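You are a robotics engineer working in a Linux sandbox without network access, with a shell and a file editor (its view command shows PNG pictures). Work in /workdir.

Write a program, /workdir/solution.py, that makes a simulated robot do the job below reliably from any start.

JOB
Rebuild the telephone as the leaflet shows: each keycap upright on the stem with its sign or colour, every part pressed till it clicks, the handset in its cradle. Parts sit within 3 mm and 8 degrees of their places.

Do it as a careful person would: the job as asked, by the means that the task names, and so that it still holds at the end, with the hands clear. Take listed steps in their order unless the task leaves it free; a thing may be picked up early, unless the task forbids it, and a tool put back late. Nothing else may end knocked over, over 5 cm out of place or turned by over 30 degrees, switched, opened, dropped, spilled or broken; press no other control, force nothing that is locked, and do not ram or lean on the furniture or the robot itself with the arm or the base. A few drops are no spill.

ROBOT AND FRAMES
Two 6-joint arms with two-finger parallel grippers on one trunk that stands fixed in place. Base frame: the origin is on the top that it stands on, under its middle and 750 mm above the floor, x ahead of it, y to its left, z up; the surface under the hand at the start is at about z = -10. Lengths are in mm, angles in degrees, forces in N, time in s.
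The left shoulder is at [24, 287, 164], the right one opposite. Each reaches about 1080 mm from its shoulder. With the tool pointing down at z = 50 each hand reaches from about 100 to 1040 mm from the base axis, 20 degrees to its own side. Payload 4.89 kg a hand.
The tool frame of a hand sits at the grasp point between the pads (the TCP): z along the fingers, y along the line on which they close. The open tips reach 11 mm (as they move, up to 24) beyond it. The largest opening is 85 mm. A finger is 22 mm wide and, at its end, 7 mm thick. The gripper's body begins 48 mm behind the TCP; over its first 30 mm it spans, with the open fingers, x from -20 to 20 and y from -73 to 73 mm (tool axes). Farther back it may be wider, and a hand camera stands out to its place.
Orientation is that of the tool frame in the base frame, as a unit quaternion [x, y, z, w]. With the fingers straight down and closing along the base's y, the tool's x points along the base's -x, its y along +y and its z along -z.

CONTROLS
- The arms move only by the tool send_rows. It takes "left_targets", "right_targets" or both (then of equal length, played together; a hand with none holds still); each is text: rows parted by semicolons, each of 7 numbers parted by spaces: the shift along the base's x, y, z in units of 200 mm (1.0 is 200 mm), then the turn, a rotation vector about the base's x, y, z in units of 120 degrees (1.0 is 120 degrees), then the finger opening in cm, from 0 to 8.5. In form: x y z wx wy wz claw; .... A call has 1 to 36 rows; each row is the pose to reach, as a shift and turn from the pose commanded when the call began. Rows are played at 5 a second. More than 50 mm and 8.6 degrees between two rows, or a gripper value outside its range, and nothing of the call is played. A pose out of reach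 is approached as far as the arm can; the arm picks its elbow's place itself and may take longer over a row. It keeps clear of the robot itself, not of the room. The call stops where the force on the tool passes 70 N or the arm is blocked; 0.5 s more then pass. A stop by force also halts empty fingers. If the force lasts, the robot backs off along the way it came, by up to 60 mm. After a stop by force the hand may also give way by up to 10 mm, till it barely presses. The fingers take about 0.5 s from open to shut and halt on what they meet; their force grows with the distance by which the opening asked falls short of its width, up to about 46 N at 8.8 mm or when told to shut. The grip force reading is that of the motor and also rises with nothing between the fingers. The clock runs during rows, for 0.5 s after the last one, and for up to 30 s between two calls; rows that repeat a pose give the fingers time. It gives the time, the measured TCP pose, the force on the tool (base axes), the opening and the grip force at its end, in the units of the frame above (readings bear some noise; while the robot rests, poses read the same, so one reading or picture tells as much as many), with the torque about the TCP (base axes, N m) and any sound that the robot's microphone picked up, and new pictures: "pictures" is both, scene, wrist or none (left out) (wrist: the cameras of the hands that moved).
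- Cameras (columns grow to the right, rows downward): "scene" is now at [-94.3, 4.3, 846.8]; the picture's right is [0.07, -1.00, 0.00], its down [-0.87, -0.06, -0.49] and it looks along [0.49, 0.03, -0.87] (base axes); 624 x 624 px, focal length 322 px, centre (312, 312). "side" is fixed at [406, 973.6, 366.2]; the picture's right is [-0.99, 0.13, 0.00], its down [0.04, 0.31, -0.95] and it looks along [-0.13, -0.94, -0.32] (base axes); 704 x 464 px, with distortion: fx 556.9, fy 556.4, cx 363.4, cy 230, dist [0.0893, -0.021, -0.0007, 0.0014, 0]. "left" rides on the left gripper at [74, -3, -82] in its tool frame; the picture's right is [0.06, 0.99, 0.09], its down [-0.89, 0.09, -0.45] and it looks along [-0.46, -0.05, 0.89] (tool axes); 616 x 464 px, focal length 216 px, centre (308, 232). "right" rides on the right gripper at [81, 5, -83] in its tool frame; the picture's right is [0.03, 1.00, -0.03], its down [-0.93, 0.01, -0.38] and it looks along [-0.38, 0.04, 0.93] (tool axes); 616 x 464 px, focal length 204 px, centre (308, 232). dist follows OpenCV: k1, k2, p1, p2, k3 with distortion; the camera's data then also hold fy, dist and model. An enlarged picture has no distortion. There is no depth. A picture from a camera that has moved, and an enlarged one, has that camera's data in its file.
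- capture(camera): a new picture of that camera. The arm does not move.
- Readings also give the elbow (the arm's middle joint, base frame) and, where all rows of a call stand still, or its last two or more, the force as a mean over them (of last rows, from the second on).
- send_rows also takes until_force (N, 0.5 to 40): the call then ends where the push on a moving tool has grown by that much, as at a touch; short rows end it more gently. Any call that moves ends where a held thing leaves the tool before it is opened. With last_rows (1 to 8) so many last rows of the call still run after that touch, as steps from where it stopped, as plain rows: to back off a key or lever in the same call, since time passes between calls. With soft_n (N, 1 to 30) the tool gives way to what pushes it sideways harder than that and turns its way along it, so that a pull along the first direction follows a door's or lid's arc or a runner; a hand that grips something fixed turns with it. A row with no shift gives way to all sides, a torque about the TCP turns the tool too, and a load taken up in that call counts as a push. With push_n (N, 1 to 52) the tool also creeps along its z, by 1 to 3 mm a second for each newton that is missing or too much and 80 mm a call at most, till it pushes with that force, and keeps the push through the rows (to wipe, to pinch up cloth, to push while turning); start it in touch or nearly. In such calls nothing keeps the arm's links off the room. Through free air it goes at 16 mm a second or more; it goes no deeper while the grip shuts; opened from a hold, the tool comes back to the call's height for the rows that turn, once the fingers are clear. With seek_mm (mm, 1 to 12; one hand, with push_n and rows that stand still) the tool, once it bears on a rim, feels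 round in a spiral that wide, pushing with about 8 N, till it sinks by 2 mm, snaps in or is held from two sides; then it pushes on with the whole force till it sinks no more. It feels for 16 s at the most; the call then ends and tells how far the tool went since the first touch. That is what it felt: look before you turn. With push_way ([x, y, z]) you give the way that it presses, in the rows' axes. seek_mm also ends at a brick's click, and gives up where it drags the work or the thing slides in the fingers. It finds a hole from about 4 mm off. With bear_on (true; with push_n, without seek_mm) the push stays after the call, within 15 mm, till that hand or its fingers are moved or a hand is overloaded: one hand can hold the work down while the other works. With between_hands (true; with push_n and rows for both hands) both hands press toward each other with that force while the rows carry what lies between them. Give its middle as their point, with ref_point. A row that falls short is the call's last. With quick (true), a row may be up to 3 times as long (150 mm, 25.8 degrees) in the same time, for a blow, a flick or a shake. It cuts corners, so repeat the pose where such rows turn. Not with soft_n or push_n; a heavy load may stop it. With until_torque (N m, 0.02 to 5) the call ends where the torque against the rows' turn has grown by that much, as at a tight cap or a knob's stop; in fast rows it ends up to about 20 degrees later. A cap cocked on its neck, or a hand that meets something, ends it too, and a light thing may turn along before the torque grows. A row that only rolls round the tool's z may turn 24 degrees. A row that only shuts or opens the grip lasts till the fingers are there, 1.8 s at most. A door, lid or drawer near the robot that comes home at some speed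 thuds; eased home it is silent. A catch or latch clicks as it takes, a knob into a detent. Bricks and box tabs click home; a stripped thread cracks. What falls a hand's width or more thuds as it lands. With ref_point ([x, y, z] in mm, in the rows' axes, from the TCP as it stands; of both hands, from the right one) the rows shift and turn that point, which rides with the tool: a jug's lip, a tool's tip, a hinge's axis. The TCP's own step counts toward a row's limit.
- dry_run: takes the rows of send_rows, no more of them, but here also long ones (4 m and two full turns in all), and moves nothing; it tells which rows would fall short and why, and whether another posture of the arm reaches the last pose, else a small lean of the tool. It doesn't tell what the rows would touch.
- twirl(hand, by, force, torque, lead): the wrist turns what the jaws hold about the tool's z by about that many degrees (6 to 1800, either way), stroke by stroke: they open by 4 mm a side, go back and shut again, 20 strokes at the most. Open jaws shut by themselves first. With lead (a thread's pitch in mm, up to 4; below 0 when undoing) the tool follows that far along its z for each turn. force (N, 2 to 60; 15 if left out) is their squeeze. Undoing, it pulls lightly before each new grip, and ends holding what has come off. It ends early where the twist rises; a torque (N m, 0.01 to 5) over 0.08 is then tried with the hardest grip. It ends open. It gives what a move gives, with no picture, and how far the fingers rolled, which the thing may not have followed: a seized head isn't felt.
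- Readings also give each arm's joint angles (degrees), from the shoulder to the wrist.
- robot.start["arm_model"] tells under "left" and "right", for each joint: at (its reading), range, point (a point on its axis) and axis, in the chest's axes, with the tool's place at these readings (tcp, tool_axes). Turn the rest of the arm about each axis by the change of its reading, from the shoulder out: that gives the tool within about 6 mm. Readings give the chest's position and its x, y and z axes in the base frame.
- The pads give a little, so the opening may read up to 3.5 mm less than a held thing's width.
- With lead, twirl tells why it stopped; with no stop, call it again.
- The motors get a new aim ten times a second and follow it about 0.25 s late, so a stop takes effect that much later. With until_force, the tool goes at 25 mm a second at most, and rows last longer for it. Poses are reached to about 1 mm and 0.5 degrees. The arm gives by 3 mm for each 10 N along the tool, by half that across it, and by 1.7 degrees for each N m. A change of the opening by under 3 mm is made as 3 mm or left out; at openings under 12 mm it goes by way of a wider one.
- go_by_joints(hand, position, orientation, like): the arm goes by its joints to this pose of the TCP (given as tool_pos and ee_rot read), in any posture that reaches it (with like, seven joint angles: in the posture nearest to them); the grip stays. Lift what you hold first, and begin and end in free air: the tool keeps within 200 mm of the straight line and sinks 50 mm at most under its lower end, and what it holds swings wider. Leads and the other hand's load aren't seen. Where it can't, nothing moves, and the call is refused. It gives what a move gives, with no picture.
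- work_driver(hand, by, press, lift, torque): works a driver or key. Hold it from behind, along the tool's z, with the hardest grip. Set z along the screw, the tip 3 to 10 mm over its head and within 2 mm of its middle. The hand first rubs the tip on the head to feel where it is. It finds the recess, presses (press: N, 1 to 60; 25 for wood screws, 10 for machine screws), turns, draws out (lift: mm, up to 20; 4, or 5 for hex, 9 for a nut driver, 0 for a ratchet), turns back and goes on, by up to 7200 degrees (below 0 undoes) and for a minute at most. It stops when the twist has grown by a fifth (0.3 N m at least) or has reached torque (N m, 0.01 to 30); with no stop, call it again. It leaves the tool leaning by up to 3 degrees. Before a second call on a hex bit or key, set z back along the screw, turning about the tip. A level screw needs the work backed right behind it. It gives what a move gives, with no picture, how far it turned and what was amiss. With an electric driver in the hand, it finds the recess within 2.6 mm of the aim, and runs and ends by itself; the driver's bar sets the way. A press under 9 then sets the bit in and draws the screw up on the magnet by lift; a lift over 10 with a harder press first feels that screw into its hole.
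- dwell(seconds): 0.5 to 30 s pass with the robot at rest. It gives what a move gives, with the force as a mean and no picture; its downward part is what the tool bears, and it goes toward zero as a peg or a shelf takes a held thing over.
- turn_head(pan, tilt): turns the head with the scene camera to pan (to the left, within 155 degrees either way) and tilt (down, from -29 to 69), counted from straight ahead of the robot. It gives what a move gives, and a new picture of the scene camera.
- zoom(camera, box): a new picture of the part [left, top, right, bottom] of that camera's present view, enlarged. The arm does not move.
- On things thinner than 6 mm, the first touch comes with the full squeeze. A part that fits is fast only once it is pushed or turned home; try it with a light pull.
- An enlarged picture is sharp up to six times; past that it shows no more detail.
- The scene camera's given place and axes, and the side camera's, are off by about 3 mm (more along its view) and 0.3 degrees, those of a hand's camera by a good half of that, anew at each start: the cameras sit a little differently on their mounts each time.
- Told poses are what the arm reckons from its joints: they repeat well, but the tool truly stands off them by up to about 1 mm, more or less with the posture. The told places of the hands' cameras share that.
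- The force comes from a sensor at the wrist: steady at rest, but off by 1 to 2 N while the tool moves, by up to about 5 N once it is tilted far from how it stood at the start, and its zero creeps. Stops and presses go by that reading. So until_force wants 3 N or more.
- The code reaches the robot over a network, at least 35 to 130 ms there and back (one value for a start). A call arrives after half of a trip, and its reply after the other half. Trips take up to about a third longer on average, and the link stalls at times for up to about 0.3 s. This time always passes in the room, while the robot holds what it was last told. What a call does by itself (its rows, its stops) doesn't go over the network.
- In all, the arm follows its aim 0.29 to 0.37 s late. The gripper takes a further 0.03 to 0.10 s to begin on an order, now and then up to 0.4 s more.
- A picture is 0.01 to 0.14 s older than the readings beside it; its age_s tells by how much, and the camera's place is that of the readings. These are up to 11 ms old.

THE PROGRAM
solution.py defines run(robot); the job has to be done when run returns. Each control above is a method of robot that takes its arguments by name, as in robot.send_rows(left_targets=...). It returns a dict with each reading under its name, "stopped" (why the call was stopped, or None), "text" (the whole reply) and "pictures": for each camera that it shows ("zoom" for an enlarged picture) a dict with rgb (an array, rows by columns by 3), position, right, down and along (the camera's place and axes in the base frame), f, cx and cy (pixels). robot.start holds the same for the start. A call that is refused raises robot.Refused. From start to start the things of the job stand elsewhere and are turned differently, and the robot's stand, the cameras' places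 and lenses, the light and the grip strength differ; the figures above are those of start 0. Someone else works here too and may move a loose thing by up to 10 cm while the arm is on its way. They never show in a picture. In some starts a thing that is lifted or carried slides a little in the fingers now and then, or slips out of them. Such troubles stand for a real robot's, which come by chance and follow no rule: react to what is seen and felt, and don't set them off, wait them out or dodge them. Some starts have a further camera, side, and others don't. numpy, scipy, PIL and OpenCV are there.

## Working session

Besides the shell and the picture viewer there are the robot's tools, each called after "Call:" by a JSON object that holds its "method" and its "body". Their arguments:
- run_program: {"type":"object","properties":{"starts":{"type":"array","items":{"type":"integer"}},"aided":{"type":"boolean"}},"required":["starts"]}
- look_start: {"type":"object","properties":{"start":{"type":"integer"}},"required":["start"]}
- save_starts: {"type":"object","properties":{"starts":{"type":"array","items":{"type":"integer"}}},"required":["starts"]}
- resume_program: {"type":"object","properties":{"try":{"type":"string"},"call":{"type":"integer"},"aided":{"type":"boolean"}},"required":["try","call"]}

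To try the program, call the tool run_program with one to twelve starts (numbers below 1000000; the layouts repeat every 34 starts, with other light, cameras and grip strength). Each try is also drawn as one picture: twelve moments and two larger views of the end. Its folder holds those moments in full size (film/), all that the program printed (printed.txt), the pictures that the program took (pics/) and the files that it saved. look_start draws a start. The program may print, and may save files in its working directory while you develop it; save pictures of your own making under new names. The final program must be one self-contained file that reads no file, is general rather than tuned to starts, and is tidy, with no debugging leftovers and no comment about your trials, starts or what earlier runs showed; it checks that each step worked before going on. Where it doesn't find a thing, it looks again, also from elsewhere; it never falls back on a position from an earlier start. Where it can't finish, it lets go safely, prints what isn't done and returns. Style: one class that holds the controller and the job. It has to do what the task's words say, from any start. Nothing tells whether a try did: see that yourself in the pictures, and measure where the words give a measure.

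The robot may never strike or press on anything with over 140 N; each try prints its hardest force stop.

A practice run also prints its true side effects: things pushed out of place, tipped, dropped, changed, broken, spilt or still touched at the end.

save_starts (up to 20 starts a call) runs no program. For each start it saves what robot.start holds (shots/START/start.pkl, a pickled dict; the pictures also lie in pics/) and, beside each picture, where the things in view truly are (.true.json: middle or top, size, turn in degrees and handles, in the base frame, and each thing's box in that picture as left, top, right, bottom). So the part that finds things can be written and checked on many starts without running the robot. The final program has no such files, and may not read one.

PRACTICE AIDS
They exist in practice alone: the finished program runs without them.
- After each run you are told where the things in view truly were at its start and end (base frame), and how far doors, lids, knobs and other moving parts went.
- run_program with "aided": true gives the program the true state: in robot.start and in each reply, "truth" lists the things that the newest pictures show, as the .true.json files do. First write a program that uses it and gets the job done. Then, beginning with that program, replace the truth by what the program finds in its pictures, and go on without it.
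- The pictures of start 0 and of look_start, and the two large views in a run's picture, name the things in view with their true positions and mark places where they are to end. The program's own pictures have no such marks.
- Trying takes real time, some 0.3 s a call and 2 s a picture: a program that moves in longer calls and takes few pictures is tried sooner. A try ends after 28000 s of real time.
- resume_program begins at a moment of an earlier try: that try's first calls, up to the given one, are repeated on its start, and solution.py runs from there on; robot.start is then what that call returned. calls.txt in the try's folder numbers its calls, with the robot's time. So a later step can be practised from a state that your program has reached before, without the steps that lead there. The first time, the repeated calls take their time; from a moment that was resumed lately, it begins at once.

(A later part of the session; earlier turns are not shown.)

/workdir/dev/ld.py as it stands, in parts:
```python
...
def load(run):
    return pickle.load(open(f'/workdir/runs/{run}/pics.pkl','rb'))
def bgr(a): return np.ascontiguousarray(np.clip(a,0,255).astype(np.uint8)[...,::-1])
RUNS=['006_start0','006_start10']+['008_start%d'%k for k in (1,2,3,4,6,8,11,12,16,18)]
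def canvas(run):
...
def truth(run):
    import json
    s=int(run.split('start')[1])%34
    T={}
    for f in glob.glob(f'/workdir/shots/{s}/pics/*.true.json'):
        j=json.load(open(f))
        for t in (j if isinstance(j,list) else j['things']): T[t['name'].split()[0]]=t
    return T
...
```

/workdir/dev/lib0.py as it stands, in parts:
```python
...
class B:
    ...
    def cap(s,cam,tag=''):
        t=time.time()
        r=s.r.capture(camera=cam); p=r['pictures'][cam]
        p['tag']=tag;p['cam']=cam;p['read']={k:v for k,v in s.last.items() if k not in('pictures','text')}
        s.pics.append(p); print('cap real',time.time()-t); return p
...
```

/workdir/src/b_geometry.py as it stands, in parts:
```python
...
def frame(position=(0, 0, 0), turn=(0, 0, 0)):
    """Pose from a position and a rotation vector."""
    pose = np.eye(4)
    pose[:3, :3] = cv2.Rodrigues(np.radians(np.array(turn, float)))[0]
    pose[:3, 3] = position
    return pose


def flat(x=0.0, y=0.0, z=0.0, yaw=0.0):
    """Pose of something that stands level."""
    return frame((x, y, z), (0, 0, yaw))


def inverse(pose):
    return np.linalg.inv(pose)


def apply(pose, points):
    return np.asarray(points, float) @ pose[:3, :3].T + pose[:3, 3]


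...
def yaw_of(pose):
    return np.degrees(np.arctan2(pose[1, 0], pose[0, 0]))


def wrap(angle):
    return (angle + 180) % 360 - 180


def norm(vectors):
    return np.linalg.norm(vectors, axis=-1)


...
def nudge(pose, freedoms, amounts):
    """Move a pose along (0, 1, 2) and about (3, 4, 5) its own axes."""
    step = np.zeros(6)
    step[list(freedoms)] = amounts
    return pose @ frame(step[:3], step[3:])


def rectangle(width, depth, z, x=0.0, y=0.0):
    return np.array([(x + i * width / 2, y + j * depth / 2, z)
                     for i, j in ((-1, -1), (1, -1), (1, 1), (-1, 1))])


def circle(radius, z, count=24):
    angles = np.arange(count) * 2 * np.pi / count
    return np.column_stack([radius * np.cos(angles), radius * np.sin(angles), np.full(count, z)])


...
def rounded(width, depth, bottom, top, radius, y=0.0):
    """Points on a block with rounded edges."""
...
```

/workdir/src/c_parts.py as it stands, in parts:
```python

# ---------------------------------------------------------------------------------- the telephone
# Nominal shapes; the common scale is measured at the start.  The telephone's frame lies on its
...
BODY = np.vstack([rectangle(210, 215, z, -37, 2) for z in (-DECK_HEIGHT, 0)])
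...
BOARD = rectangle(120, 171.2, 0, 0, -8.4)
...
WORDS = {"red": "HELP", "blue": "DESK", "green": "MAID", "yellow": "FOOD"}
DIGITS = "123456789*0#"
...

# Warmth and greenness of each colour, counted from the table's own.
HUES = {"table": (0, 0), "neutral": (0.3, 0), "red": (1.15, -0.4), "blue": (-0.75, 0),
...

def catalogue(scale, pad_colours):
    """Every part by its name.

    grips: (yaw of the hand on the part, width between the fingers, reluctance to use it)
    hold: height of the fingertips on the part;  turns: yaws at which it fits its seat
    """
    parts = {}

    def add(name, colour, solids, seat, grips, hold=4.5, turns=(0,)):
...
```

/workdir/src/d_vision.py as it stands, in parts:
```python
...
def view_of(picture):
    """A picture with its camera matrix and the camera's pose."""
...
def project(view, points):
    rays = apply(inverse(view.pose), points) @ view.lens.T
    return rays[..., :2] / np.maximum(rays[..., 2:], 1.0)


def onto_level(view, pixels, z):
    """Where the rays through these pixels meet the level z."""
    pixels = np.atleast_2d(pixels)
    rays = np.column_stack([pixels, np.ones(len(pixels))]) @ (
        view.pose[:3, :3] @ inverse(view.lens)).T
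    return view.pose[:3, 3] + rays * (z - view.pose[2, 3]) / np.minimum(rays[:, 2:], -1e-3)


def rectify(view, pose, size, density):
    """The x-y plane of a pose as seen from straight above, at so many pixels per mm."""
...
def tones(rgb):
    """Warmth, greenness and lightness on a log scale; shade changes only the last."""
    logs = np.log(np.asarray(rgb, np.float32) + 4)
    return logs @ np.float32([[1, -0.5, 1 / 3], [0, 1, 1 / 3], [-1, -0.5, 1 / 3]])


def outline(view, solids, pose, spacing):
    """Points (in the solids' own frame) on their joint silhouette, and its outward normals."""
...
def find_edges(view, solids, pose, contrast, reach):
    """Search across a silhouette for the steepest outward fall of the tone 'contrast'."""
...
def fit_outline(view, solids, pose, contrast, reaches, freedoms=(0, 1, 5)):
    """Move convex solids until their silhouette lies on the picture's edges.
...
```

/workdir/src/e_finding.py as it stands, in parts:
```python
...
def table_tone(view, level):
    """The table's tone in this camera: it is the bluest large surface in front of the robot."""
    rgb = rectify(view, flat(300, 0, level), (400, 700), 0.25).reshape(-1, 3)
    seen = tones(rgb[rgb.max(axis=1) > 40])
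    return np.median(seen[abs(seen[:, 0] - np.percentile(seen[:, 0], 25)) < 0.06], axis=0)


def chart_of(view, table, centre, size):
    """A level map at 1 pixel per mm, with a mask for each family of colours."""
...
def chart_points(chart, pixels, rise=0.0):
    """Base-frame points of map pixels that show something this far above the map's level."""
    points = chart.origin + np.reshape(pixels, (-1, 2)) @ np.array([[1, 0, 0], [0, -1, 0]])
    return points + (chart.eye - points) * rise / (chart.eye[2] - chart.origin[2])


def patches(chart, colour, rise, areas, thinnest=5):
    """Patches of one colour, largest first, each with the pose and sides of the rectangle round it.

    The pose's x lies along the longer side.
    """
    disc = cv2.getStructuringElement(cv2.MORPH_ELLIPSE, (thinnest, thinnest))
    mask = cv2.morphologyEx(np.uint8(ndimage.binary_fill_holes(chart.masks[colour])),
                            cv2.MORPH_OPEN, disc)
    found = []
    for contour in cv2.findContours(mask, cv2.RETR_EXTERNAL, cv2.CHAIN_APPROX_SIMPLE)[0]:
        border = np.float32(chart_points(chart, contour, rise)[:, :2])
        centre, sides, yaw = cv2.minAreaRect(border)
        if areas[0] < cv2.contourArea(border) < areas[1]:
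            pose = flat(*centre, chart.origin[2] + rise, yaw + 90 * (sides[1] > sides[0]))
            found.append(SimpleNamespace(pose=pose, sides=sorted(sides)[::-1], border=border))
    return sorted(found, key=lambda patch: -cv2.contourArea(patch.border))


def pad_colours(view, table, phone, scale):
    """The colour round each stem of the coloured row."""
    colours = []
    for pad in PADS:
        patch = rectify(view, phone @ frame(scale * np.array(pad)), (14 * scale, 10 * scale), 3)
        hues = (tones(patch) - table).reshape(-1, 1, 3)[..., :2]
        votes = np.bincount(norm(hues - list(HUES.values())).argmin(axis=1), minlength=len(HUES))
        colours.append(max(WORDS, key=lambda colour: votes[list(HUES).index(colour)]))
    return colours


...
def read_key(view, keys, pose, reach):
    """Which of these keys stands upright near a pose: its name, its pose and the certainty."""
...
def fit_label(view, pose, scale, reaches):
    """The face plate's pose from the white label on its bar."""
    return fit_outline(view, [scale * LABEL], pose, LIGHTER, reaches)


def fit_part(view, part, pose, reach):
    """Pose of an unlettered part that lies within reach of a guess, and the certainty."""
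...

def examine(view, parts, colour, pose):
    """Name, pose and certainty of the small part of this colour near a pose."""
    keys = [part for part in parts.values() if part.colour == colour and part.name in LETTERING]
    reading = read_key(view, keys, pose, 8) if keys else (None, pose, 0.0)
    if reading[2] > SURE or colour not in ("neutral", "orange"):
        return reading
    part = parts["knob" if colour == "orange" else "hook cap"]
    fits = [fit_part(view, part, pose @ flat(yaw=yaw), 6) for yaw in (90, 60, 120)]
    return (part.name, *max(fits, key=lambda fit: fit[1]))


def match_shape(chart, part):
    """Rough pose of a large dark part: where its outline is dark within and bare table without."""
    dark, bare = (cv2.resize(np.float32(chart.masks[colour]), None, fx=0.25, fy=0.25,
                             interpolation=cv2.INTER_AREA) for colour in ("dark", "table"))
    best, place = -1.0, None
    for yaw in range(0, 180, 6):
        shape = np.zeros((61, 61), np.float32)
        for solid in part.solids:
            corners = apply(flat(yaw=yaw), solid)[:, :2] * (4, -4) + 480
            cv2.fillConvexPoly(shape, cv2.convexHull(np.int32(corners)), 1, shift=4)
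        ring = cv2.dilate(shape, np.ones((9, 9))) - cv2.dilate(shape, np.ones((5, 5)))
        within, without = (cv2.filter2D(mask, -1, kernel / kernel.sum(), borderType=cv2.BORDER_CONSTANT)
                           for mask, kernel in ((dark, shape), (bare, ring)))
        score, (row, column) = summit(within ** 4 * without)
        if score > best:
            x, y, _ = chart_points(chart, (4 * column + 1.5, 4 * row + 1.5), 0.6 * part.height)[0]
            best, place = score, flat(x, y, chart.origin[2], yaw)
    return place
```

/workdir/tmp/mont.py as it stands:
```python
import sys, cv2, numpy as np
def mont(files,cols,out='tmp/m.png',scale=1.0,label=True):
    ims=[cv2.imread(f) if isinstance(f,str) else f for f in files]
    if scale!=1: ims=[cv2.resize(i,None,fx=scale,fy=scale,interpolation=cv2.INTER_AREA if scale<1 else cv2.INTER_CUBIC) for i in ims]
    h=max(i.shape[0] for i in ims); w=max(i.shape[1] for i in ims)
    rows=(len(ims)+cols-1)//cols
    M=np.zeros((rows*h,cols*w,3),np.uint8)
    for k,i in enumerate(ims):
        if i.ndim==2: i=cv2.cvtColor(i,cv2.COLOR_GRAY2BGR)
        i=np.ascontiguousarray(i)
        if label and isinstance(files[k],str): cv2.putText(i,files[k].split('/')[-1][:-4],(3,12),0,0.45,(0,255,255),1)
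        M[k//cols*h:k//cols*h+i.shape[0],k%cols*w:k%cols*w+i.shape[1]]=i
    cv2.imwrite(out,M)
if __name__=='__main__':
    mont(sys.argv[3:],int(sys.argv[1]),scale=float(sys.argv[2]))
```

View /workdir/tmp/m.png

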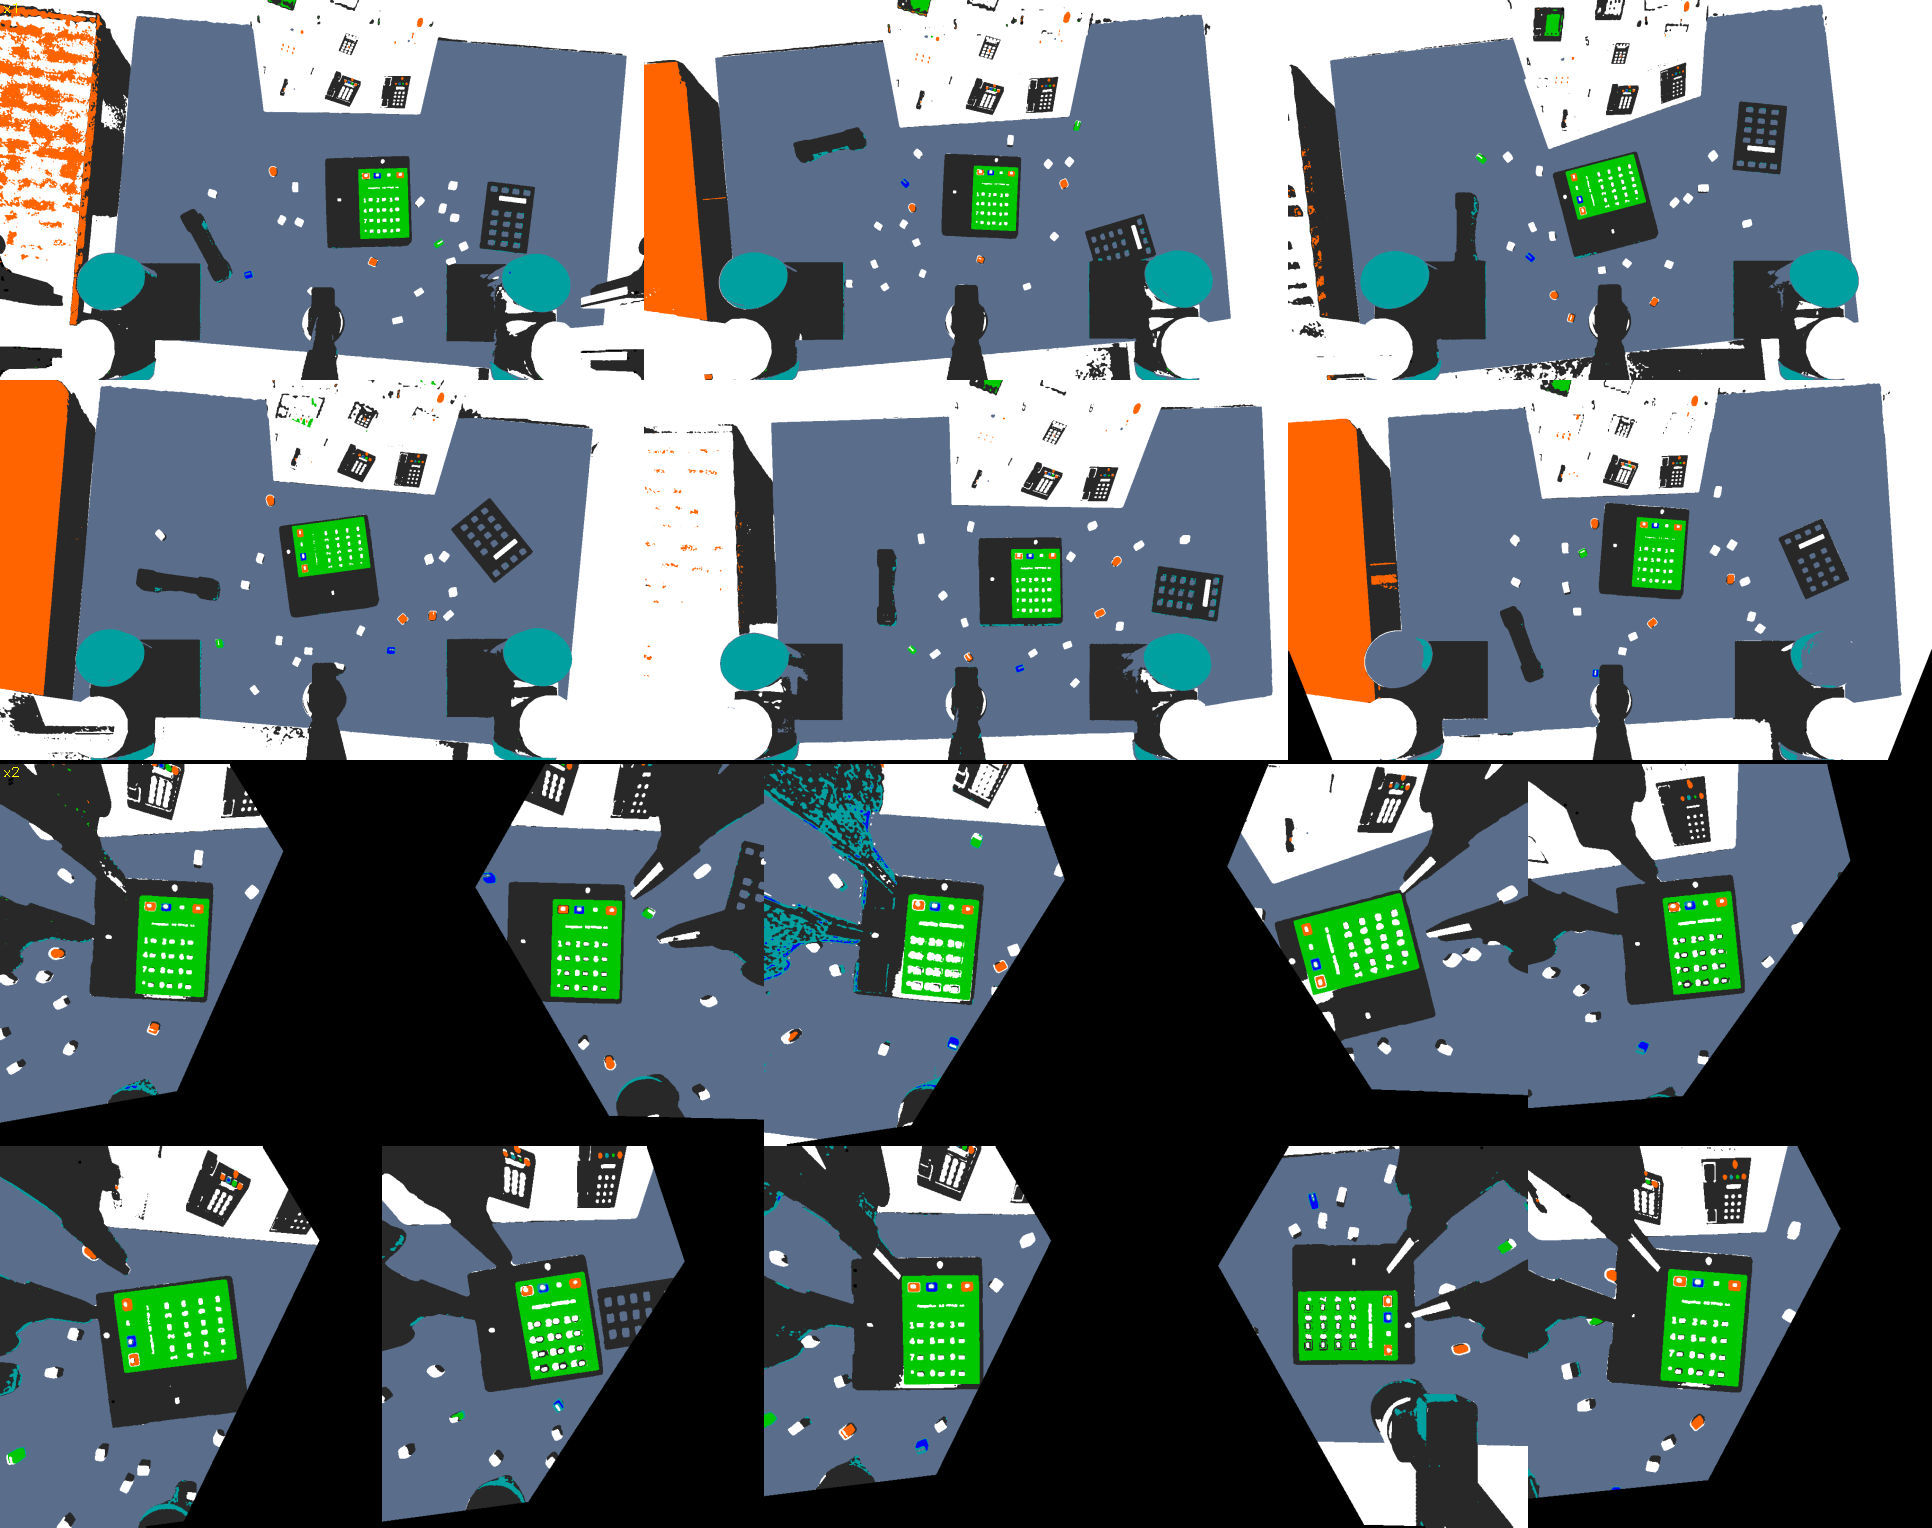

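```bash
cd /workdir && python - <<'EOF'
s=open('src/e_finding.py').read()
a=s.index('def patches'); b=s.index('def pad_colours')
s=s[:a]+'''def patches(chart, family, rise, areas, thinnest=5):
    """Patches of a colour family, largest first, each with the pose and sides of the rectangle
    round it.  The pose's x lies along the longer side."""
    mask = np.uint8(chart.masks[family])
    for operation, width in ((cv2.MORPH_CLOSE, 3 if family == "neutral" else 5),
                             (cv2.MORPH_OPEN, thinnest)):
        disc = cv2.getStructuringElement(cv2.MORPH_ELLIPSE, (width, width))
        mask = cv2.morphologyEx(mask, operation, disc)
    contours = cv2.findContours(mask, cv2.RETR_LIST, cv2.CHAIN_APPROX_SIMPLE)[0]
    found = []
    for contour in sorted(contours, key=cv2.contourArea, reverse=True):
        if areas[0] < -cv2.contourArea(contour, oriented=True) < areas[1]:
            border = np.float32(chart_points(chart, contour, rise)[:, :2])
            centre, sides, yaw = cv2.minAreaRect(border)
            pose = flat(*centre, chart.origin[2] + rise, yaw + 90 * (sides[1] > sides[0]))
            found.append(SimpleNamespace(pose=pose, sides=sorted(sides)[::-1], border=border))
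    return found


def find_table(chart):
    """Pose of the middle of the table's far edge, with x pointing away, and the table's width."""
    border = patches(chart, "table", 0, (1e4, np.inf), 15)[0].border
    ahead = border[border[:, 0] > 240]
    yaws = np.arange(-25, 25, 0.25)
    across = [ahead @ flat(yaw=yaw)[:2, 1] for yaw in yaws]
    pose = flat(0, 0, chart.origin[2], yaws[np.ptp(across, axis=1).argmin()])
    along, across = (ahead @ pose[:2, :2]).T
    return pose @ flat(along.max(), (across.min() + across.max()) / 2), np.ptp(across)


def find_leaflet(chart):
    """Pose of the middle of the leaflet's lower edge, with x pointing behind it, and its width."""
    border = patches(chart, "neutral", 0, (2e3, np.inf), 3)[0].border
    corners = cv2.approxPolyDP(cv2.convexHull(border), 10, True)[:, 0]
    sides = [(first, second) for first, second in zip(corners, np.roll(corners, 1, axis=0))
             if abs(first[1] - second[1]) > 200]
    right, left = sorted(min(sides, key=lambda side: side[0][0] + side[1][0]), key=lambda end: end[1])
    dx, dy = left - right
    return flat(*(left + right) / 2, chart.origin[2], np.degrees(np.arctan2(-dx, dy))), np.hypot(dx, dy)


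def keep_within(chart, corners, keep=True):
    """Blank the map outside (or inside) a convex figure."""
    inside = np.zeros(chart.masks["table"].shape, np.uint8)
    cv2.fillConvexPoly(inside, np.int32((corners - chart.origin)[:, :2] * (1, -1)), 1)
    for mask in chart.masks.values():
        mask &= inside == keep


'''+s[b:]
a=s.index('def examine'); b=s.index('def match_shape')
s=s[:a]+'''def examine(view, parts, family, pose):
    """Name, pose and certainty of the small part of this colour family near a pose."""
    keys = [parts[name] for name in LETTERING if FAMILIES[parts[name].colour] == family]
    readings = [read_key(view, keys, pose, 8)]
    blank = parts.get({"warm": "knob", "neutral": "hook cap"}.get(family))
    if blank and readings[0][2] < SURE:
        readings += [(blank.name, *fit_part(view, blank, pose @ flat(yaw=yaw), 6))
                     for yaw in (90, 60, 120)]
    return max(readings, key=lambda reading: reading[2])


'''+s[b:]
open('src/e_finding.py','w').write(s)
s=open('src/c_parts.py').read()
a=s.index('# Warmth and'); b=s.index('def catalogue')
s=s[:a]+'''# Warmth and greenness of the pads, counted from the table's own.
HUES = {"red": (1.15, -0.4), "blue": (-0.75, 0), "green": (0.13, 0.5), "yellow": (1.55, 0.45),
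        "neutral": (0.3, 0)}
FAMILIES = {"red": "warm", "yellow": "warm", "orange": "warm", "blue": "blue", "green": "green",
            "neutral": "neutral"}


'''+s[b:]
open('src/c_parts.py','w').write(s)
EOF
cat > tmp/a.py <<'EOF'
exec(open('/workdir/dev/ld.py').read())
for run in RUNS:
    z=-5; T=truth(run); t0=time.time()
    v=view_of(pickle.load(open(f'tmp/pan_{run}.pkl','rb'))); C=canvas(run); V=view_of(C)
    tt=table_tone(v,z); ch=chart_of(v,tt,(350,0,z),(1000,1696))
    tp,tw=find_table(ch)
    keep_within(ch,apply(tp,rectangle(850,tw-10,0,-430)))
    lp,lw=find_leaflet(ch)
    # lean
    bd=patches(ch,'neutral',0,(2e3,np.inf),3)[0].border; L=apply(inverse(lp),np.c_[bd,np.full(len(bd),z)]); e=apply(inverse(lp),ch.eye)
    sg=-np.sign(e[1]); q=L[np.argmax(L[:,1]*sg)]; p=e+(q-e)*(sg*lw/2-e[1])/(q[1]-e[1])
    b=patches(ch,'green',32,(1e4,4e4))[0]; s=sum(b.sides)/291.2
    for yaw in (90,-90):
        ph=b.pose@flat(yaw=yaw)@flat(0,8.4*s)
        ph,sh=fit_outline(v,[BOARD*s],ph,GREENER,(6,3,1.5))
        pc=pad_colours(v,tt,ph,s)
        if len(set(pc))==4: phone=ph;cols=pc;bsh=sh
    print(run,'table',tp[:2,3].round(),round(yaw_of(tp),1),round(tw),'leaflet',lp[:2,3].round(),round(yaw_of(lp)),round(lw),'lean %.0f'%np.degrees(np.arctan2(p[0],p[2])),'s %.3f/%.3f'%(s,T['telephone']['size'][1]/215),'ph',(apply(phone,(-37*s,2*s,0))-T['telephone']['centre'])[:2].round(),round(wrap(yaw_of(phone)-T['telephone']['yaw'])),round(bsh,2),cols==list(WORDS))
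    keep_within(ch,apply(lp,[(-3,-lw/2-5,0),(-3,lw/2+5,0),(400,lw/2+200,0),(400,-lw/2-200,0)]),False)
    keep_within(ch,onto_level(v,project(v,apply(phone,s*BODY[4:])),z),False)
    parts=catalogue(s,cols)
    N=dict(zip(list(DIGITS)+['HELP','DESK','handset'],'one two three four five six seven eight nine star zero hash help reception washed'.split()))
    R=[]
    for fam in ('warm','blue','green','neutral'):
        for p in patches(ch,fam,10,(60,900)):
            R.append(examine(V,parts,fam,flat(0,0,-10)@p.pose))
    for p in patches(ch,'neutral',15,(350,1200)):
        if p.sides[0]>50: R.append(('plate',*max((fit_part(V,parts['face plate'],flat(0,0,-15)@p.pose@flat(yaw=y),3) for y in (0,180)),key=lambda f:f[1])))
    R.append(('handset',*fit_part(V,parts['handset'],match_shape(ch,parts['handset']),12)))
    txt=[]
    for n,p,sc in R:
        e=''
        if n in N:
            d=norm(p[:2,3]-T[N[n]]['centre'][:2]); dy=wrap(yaw_of(p)-T[N[n]]['yaw'])
            if d>11 or abs(dy)>3: e='!(%.0f,%.0f)'%(d,dy)
        txt.append('%s %.2f%s'%(n,sc,e))
    print('    ',len(R),' '.join(txt),'%.1fs'%(time.time()-t0))
EOF
python tmp/a.py
```

```text
006_start0 table [751. 175.] 6.0 1283 leaflet [504.  44.] 9 443 lean 29 s 0.998/1.000 ph [-8. -1.] 0 0.78 True
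     32 FOOD 0.71 knob 0.89 HELP 0.90 DESK 0.86 MAID 0.89 6 0.48!(480,-153) 4 0.47!(666,-128) 6 0.69!(572,-91) 1 0.73!(775,-13) * 0.46!(301,96) 6 0.44!(680,-123) 3 0.91 6 0.91!(12,-2) 1 0.76!(402,-151) 7 0.93 hook cap 1.00 9 0.92 8 0.92 0 0.93!(9,-180) 1 0.93 5 0.92 # 0.89 * 0.89 4 0.93 6 0.53!(599,-16) 2 0.93 plate 0.00 plate 0.74 plate 0.00 plate 0.00 plate 0.00 handset 0.43!(14,180) 3.2s
006_start10 table [ 760. -155.] -5.0 1299 leaflet [554. -54.] -1 410 lean 29 s 1.038/1.028 ph [-4. -3.] 0 1.0 True
     27 knob 0.93 FOOD 0.63 DESK 0.76 MAID 0.83 4 0.48!(788,10) 1 0.60!(540,9) 1 0.90 3 0.87 * 0.87 9 0.80!(735,-33) 8 0.88 hook cap 0.89 4 0.88 # 0.81 0 0.89 6 0.85 2 0.87 5 0.90 7 0.91 9 0.56!(7,178) 9 0.70!(114,54) 7 0.47!(355,-78) 6 0.48!(882,-18) plate 0.00 plate 0.75 plate 0.00 handset 0.42 3.0s
008_start1 table [758.  20.] 5.2 1292 leaflet [530. -47.] 3 446 lean 28 s 0.945/0.940 ph [-3.  1.] 1 1.0 True
     28 FOOD 0.69 knob 1.00 HELP 0.86 DESK 0.81 MAID 0.85 1 0.59!(150,106) 4 0.47!(310,-91) 6 0.59!(716,31) 3 0.89 9 0.86 8 0.87 hook cap 1.00 # 0.86 0 0.91 6 0.89 7 0.91 5 0.91 2 0.92 * 0.91 4 0.91 1 0.92 6 0.47!(857,138) 9 0.70!(446,-142) 9 0.61!(527,47) plate 0.00 plate 0.00 plate 0.74 handset 0.38 2.8s
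008_start2 table [759. 150.] 1.5 1301 leaflet [523. 180.] -2 434 lean 29 s 0.940/0.935 ph [-3.  5.] 0 0.92 True
     31 FOOD 0.68 HELP 0.89 knob 0.85 DESK 0.86 MAID 0.90 1 0.71!(866,-143) 4 0.64!(296,163) 6 0.56!(641,89) 7 0.74!(326,23) # 0.86 2 0.92 7 0.93 4 0.92 hook cap 0.75 9 0.54!(970,-84) 5 0.94 9 0.92 3 0.91 1 0.93 8 0.93 9 0.64!(682,46) 0 0.94!(6,-180) * 0.86 6 0.92 4 0.60!(311,-36) 9 0.63!(942,-113) plate 0.00 plate 0.00 plate 0.40 plate 0.00 handset 0.44 2.9s
008_start3 table [767. -35.] -6.7 1295 leaflet [544. -88.] -4 416 lean 28 s 0.954/0.953 ph [-6.  1.] 0 1.0 True
     26 knob 1.00 FOOD 0.74 HELP 0.93 DESK 0.89 MAID 0.92 4 0.49!(386,-146) * 0.32!(586,-51) hook cap 1.00 2 0.89 5 0.90 1 0.92 4 0.91 # 0.87 8 0.88 9 0.90 3 0.91 0 0.92!(5,179) 9 0.54!(487,83) 7 0.92 6 0.87 * 0.92 6 0.44!(410,63) plate 0.00 plate 0.00 plate 0.75 handset 0.40!(6,180) 2.6s
008_start4 table [766.  90.] 6.5 1306 leaflet [530. -38.] 20 424 lean 30 s 1.050/1.037 ph [3. 2.] 0 1.0 True
     27 knob 0.85 FOOD 0.65 HELP 0.81 DESK 0.76 MAID 0.82 6 0.53!(693,-163) 9 0.58!(771,-25) 7 0.67!(177,53) 2 0.87 hook cap 0.96 4 0.87 * 0.87 1 0.90 0 0.90 9 0.85 8 0.89 3 0.89 6 0.87 7 0.89 5 0.89 # 0.81!(3,180) 7 0.46!(566,176) plate 0.00 plate 0.74 plate 0.00 plate 0.00 handset 0.45!(4,-179) 2.7s
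008_start6 table [776.   4.] 6.5 1293 leaflet [484.  64.] 8 414 lean 28 s 0.930/0.930 ph [-6.  1.] 0 1.0 True
     32 knob 0.92 FOOD 0.78 HELP 0.92 DESK 0.91 MAID 0.92 6 0.65!(550,47) 4 0.48!(599,135) 6 0.67!(542,125) 6 0.62!(945,49) 2 0.91 8 0.92 1 0.78!(364,157) 3 0.92 * 0.93 hook cap 1.00 1 0.94 6 0.91 5 0.93 4 0.93 # 0.89 0 0.95 7 0.94 9 0.92 # 0.63!(329,-80) 7 0.61!(448,99) * 0.72!(400,-172) * 0.57!(533,-96) plate 0.00 plate 0.76 plate 0.00 plate 0.00 handset 0.48!(5,180) 3.0s
008_start8 table [784. -64.] -5.5 1303 leaflet [568. -83.] -5 425 lean 27 s 1.085/1.065 ph [ 7. -4.] 0 0.81 True
     29 knob 0.96 FOOD 0.68 HELP 0.87 DESK 0.79 MAID 0.87 6 0.66!(177,-71) 9 0.65!(287,-37) 3 0.90 1 0.91 6 0.33!(649,16) 9 0.89 7 0.91 5 0.91 4 0.90 * 0.88 0 0.92 6 0.89 8 0.90 2 0.91 # 0.85 1 0.72!(382,-70) 9 0.81!(1024,-8) 7 0.45!(329,95) 6 0.80!(811,-13) 6 0.82!(768,179) 9 0.86!(920,-61) plate 0.65 plate 0.05 handset 0.40 2.8s
008_start11 table [799. -53.] 3.5 1295 leaflet [558. -46.] 1 441 lean 26 s 0.980/0.981 ph [-3. -0.] 0 1.0 TrueTraceback (most recent call last):
  File "/workdir/tmp/a.py", line 34, in <module>
    d=norm(p[:2,3]-T[N[n]]['centre'][:2]); dy=wrap(yaw_of(p)-T[N[n]]['yaw'])
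                   ~^^^^^^
KeyError: 'nine'
```

```bash
cd /workdir && cat >> dev/ld.py <<'EOF'
def draw(v,solids,pose,im=None,gain=1,col=(0,255,255)):
    im=bgr(v.rgb*gain) if im is None else im
    pts,_=outline(v,solids,pose,4)
    for u in project(v,apply(pose,pts)).round().astype(int):
        if 0<=u[0]<im.shape[1] and 0<=u[1]<im.shape[0]: im[u[1],u[0]]=col
    return im
def v0(p):
    v=view_of(p); v.pose=v.pose@frame([-1.489,1.499,-0.169],[-0.103,-0.014,-0.136]); return v
EOF
cat > tmp/a.py <<'EOF'
exec(open('/workdir/dev/ld.py').read())
for r in ('003','004','007'):
    print([(i,p['tag'],p['cam'][0]) for i,p in enumerate(load(r+'_start0')) if any(k in p['tag'] for k in ('plate','hand','knob','hook'))])
parts=catalogue(1,list(WORDS))
out=[]
for p in load('007_start0'):
    if 'handset' in p['tag'] and p['cam']=='left':
        v=v0(p); ps,sh=fit_part(v,parts['handset'],flat(453,411,-10,-177),6); print(ps[:3,3],yaw_of(ps),sh); out.append(draw(v,parts['handset'].solids,ps,gain=1.5))
mont(out[:6],3)
EOF
python tmp/a.py
```

```text
[]
[]
[(2, 'hookstem', 'l'), (5, 'hookstem', 'l'), (8, 'hookstem', 'l'), (11, 'hookstem', 'l'), (13, 'hookstem', 'l'), (17, 'hookstem', 'l'), (21, 'hookstem', 'l'), (24, 'plate', 'l'), (25, 'plate', 'l'), (26, 'plate', 'l'), (27, 'hook', 'l'), (28, 'hook', 'l'), (29, 'hook', 'l'), (30, 'handset', 'l'), (31, 'handset', 'l'), (32, 'handset', 'l'), (33, 'knob', 'l'), (40, 'knob', 'l')]
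[453.51539348 410.8482658  -10.        ] -177.50756067328507 0.5037037037037037
[453.63451838 410.57475801 -10.        ] -177.5885242417088 0.5208333333333334
[453.06762198 410.17029002 -10.        ] -177.4109354444575 0.5528455284552846
```

View /workdir/tmp/m.png

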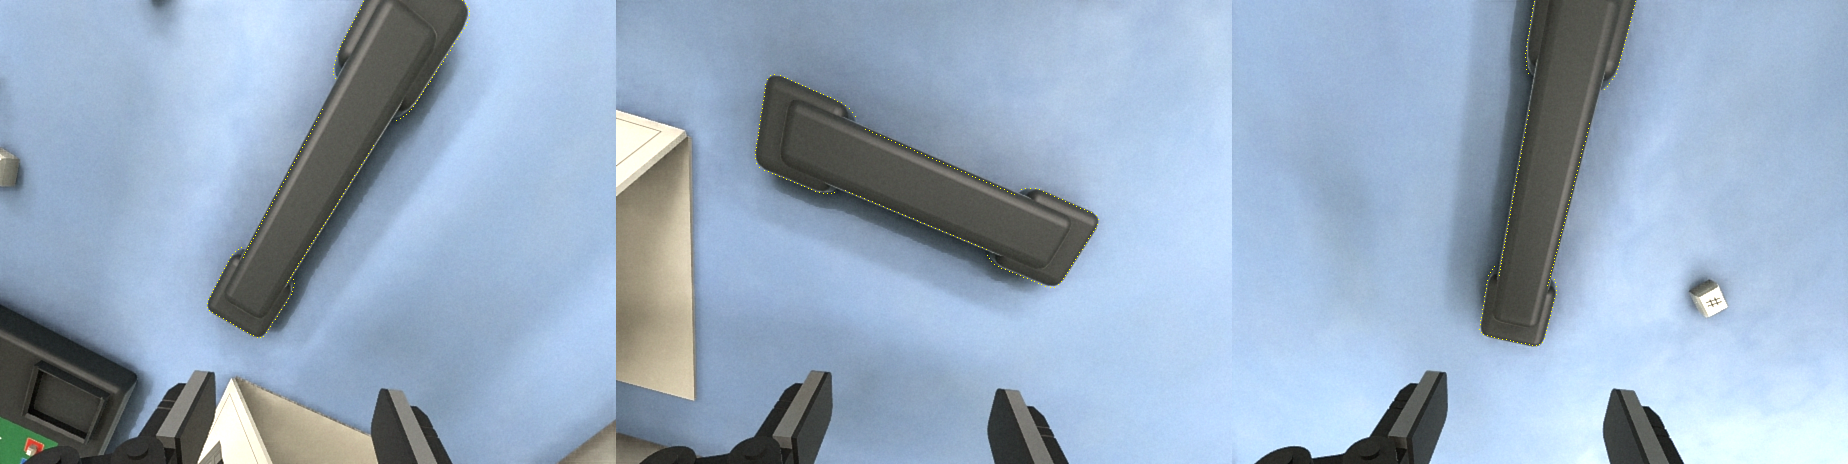

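```bash
cd /workdir && cat > tmp/a.py <<'EOF'
exec(open('/workdir/dev/ld.py').read())
P=load('007_start0')
def fit(views,make,x0,pose,contrast,reach=(2.5,1.5,1)):
    x=np.array(x0,float)
    poses=[fit_outline(v,make(x),pose,contrast,(6,3,2))[0] for v in views]
    for r in reach:
        E=[find_edges(v,make(x),p,contrast,r) for v,p in zip(views,poses)]
        def res(y):
            out=[0.05*(y[:len(x)]-x0)]
            for k,(v,e,p) in enumerate(zip(views,E,poses)):
                q=nudge(p,(0,1,5),y[len(x)+3*k:][:3])
                H=[cv2.convexHull(project(v,apply(q,s)).astype(np.float32)) for s in make(y[:len(x)])]
                out.append([max(cv2.pointPolygonTest(h,u.tolist(),True) for h in H) for u in e.pixels])
            return np.concatenate(out)
        r_=least_squares(lambda d:res(np.r_[x,np.zeros(3*len(views))]+d-1),np.ones(len(x)+3*len(views)),diff_step=0.02,loss='cauchy',f_scale=0.7)
        d=r_.x-1; poses=[nudge(p,(0,1,5),d[len(x)+3*k:][:3]) for k,p in enumerate(poses)]; x=x+d[:len(x)]
    print(x.round(2),'med',np.median(abs(r_.fun)).round(2),[(*p[:2,3].round(1).tolist(),round(float(yaw_of(p)),1)) for p in poses])
    return x,poses
V=[v0(P[i]) for i in (30,31,32)]
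fit(V,lambda x:[rounded(x[0],x[1],0,x[2],x[3],y) for y in (-x[4],x[4])]+[rounded(x[5],154,x[6],34,x[7])],[44,44,28,5,72,31,18,4],flat(453,411,-10,-177),WARMER)
V=[v0(P[i]) for i in (24,25,26)]
x,ps=fit(V,lambda x:[rectangle(x[0],x[1],15)],[67,10.5],flat(435,-278,-10,-63),LIGHTER)
x2,ps2=fit(V,lambda x:[np.vstack([rectangle(x[0],x[1],z,0,-38.4) for z in (0,3)])],[120,171],ps[0],WARMER)
print([(inverse(a)@b)[:2,3].round(2) for a,b in zip(ps,ps2)])
parts=catalogue(1,list(WORDS))
out=[draw(v,[rectangle(*x,15)],p,draw(v,parts['face plate'].solids[1:],p,draw(v,parts['face plate'].solids,p,gain=1.3)),col=(0,0,255)) for v,p in zip(V,ps)]
V=[v0(P[i]) for i in (27,28,29)]
x,ps=fit(V,lambda x:[cap(*x)],[16,26],flat(183,-82,-10,-13),WARMER); out.append(draw(V[0],[cap(*x)],ps[0]))
V=[v0(P[i]) for i in (33,40)]
mk=lambda x:[np.vstack([circle(x[0],0),circle(x[1],x[2]),circle(x[3],x[4])])]
x,ps=fit(V,mk,[9,9,12,5,14],flat(230.5,403,-10),WARMER); out+=[draw(v,mk(x),p) for v,p in zip(V,ps)]
mont(out,3)
EOF
python tmp/a.py
```

```text
[45.25 45.88 24.26  8.39 74.18 31.82 18.    7.99] med 0.23 [(454.0, 410.8, -177.4), (453.6, 410.7, -177.5), (453.2, 410.4, -177.5)]
[67.44 10.57] med 0.07 [(435.7, -277.6, -64.5), (435.8, -277.8, -64.5), (435.5, -277.8, -64.5)]
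[120.64 171.69] med 0.13 [(434.9, -278.1, -64.6), (435.1, -278.0, -64.5), (435.0, -278.3, -64.6)]
[array([ 0.11, -1.01]), array([-0.03, -0.68]), array([ 0.25, -0.59])]
[16.19 26.18] med 0.25 [(182.1, -82.0, -13.1), (182.8, -82.3, -13.1), (183.0, -81.5, -13.0)]
[ 1.2   7.71 37.23  3.64 14.01] med 0.11 [(234.8, 405.7, 49.2), (234.0, 397.8, 4.3)]
```

View /workdir/tmp/m.png

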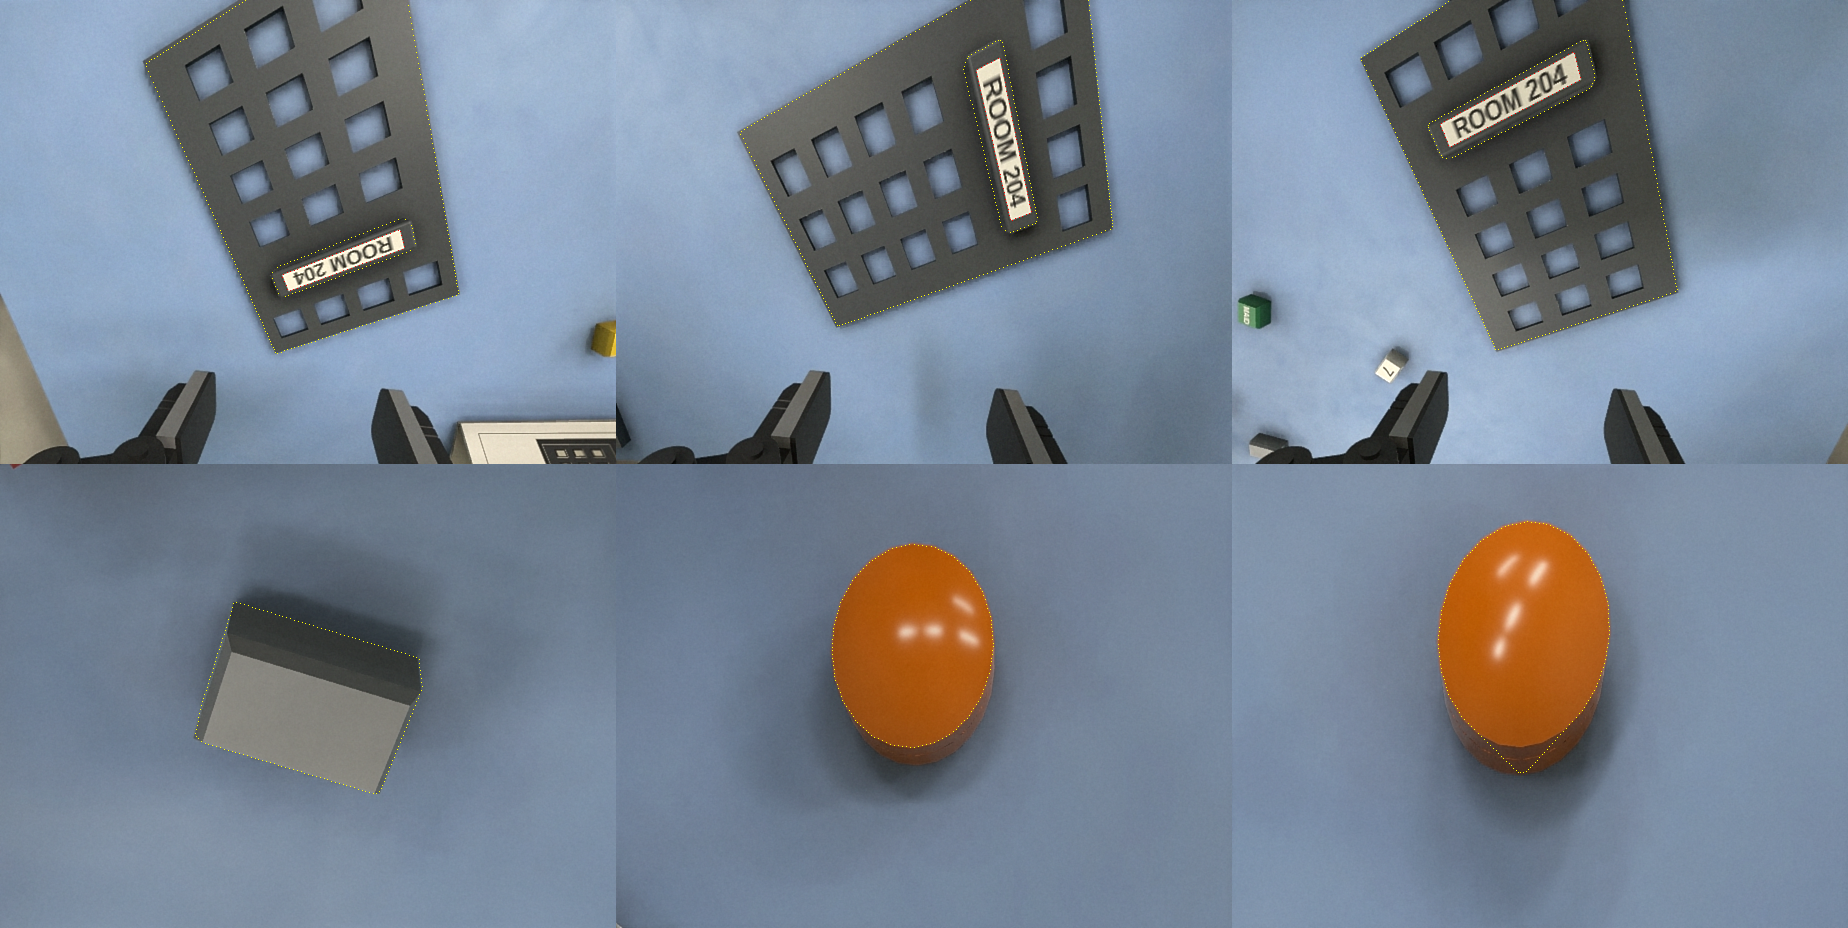

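```bash
cd /workdir && sed -i '/^V=\[v0(P\[i\]) for i in (30/,$d' tmp/a.py && cp tmp/a.py dev/dims.py && cat >> tmp/a.py <<'EOF'
V=[v0(P[i]) for i in (30,31,32)]
fit(V,lambda x:[rounded(44,44,0,x[0],x[1],y) for y in (-72,72)]+[rounded(x[2],154,x[3],34,x[4])],[28,5,31,18,4],flat(453,411,-10,-177),WARMER)
V=[v0(P[i]) for i in (24,25,26)]
H=np.array([(x,y) for x in (-32,0,32) for y in (0,-25.5,-51,-76.5)]+[(x,60) for x in (-42,-14,14,42)])
for hz in (15,15.3):
  for v in V:
    p,_=fit_outline(v,[rectangle(67.4,10.6,hz)],flat(435,-278,-10,-63),LIGHTER,(3,1.5,.8))
    w=tones(rectify(v,p@flat(0,-30,1.5),(130,200),5))[...,0]; th=np.mean(np.percentile(w[100:-100,60:-60],[10,70]))
    n,l,st,c=cv2.connectedComponentsWithStats(np.uint8(w<th)); c=(c[(st[:,4]>5000)&(st[:,4]<9000)]-(324.5,499.5))/(5,-5)
    d=np.array([q-H[norm(H-q).argmin()] for q in c]); print(hz,len(d),np.median(d,0).round(2),d.std(0).round(2),_)
V=[v0(P[i]) for i in (33,40)]
out=[]
for v in V:
    p,sh=fit_outline(v,[circle(9,0,48)],flat(230.5,403,3),WARMER,(3,1.5,.8,.4),(0,1,2)); print(p[:3,3],sh,v.pose[:3,3])
    K=[np.vstack([circle(9,0),circle(9,12),circle(5,14)])]
    p,sh=fit_outline(v,K,flat(230.5,403,-10),WARMER,(3,1.5,.8,.4)); print(p[:3,3],sh); out.append(draw(v,K,p))
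mont(out,2)
EOF
python tmp/a.py
```

```text
[30.72  8.35 30.85 18.    2.26] med 0.24 [(453.8, 410.8, -177.4), (453.6, 410.5, -177.5), (453.3, 410.6, -177.5)]
15 15 [ 0.26 -0.73] [0.3  0.54] 1.0
15 16 [ 0.3  -0.73] [0.42 0.51] 1.0
15 15 [ 0.29 -0.68] [0.28 0.46] 1.0
15.3 15 [ 0.24 -0.65] [0.3  0.54] 1.0
15.3 16 [ 0.29 -0.66] [0.42 0.51] 1.0
15.3 15 [ 0.31 -0.62] [0.28 0.46] 1.0
[2.29187721e+02 4.03633916e+02 3.67922320e-01] 1.0 [267.23437417 417.46030631 182.25778358]
[229.46341871 403.75234918 -10.        ] 0.9603960396039604
[229.56765126 404.06948698   0.58369233] 1.0 [260.00717729 361.07138691 182.35183137]
[229.74867605 403.80404077 -10.        ] 0.9385964912280702
```

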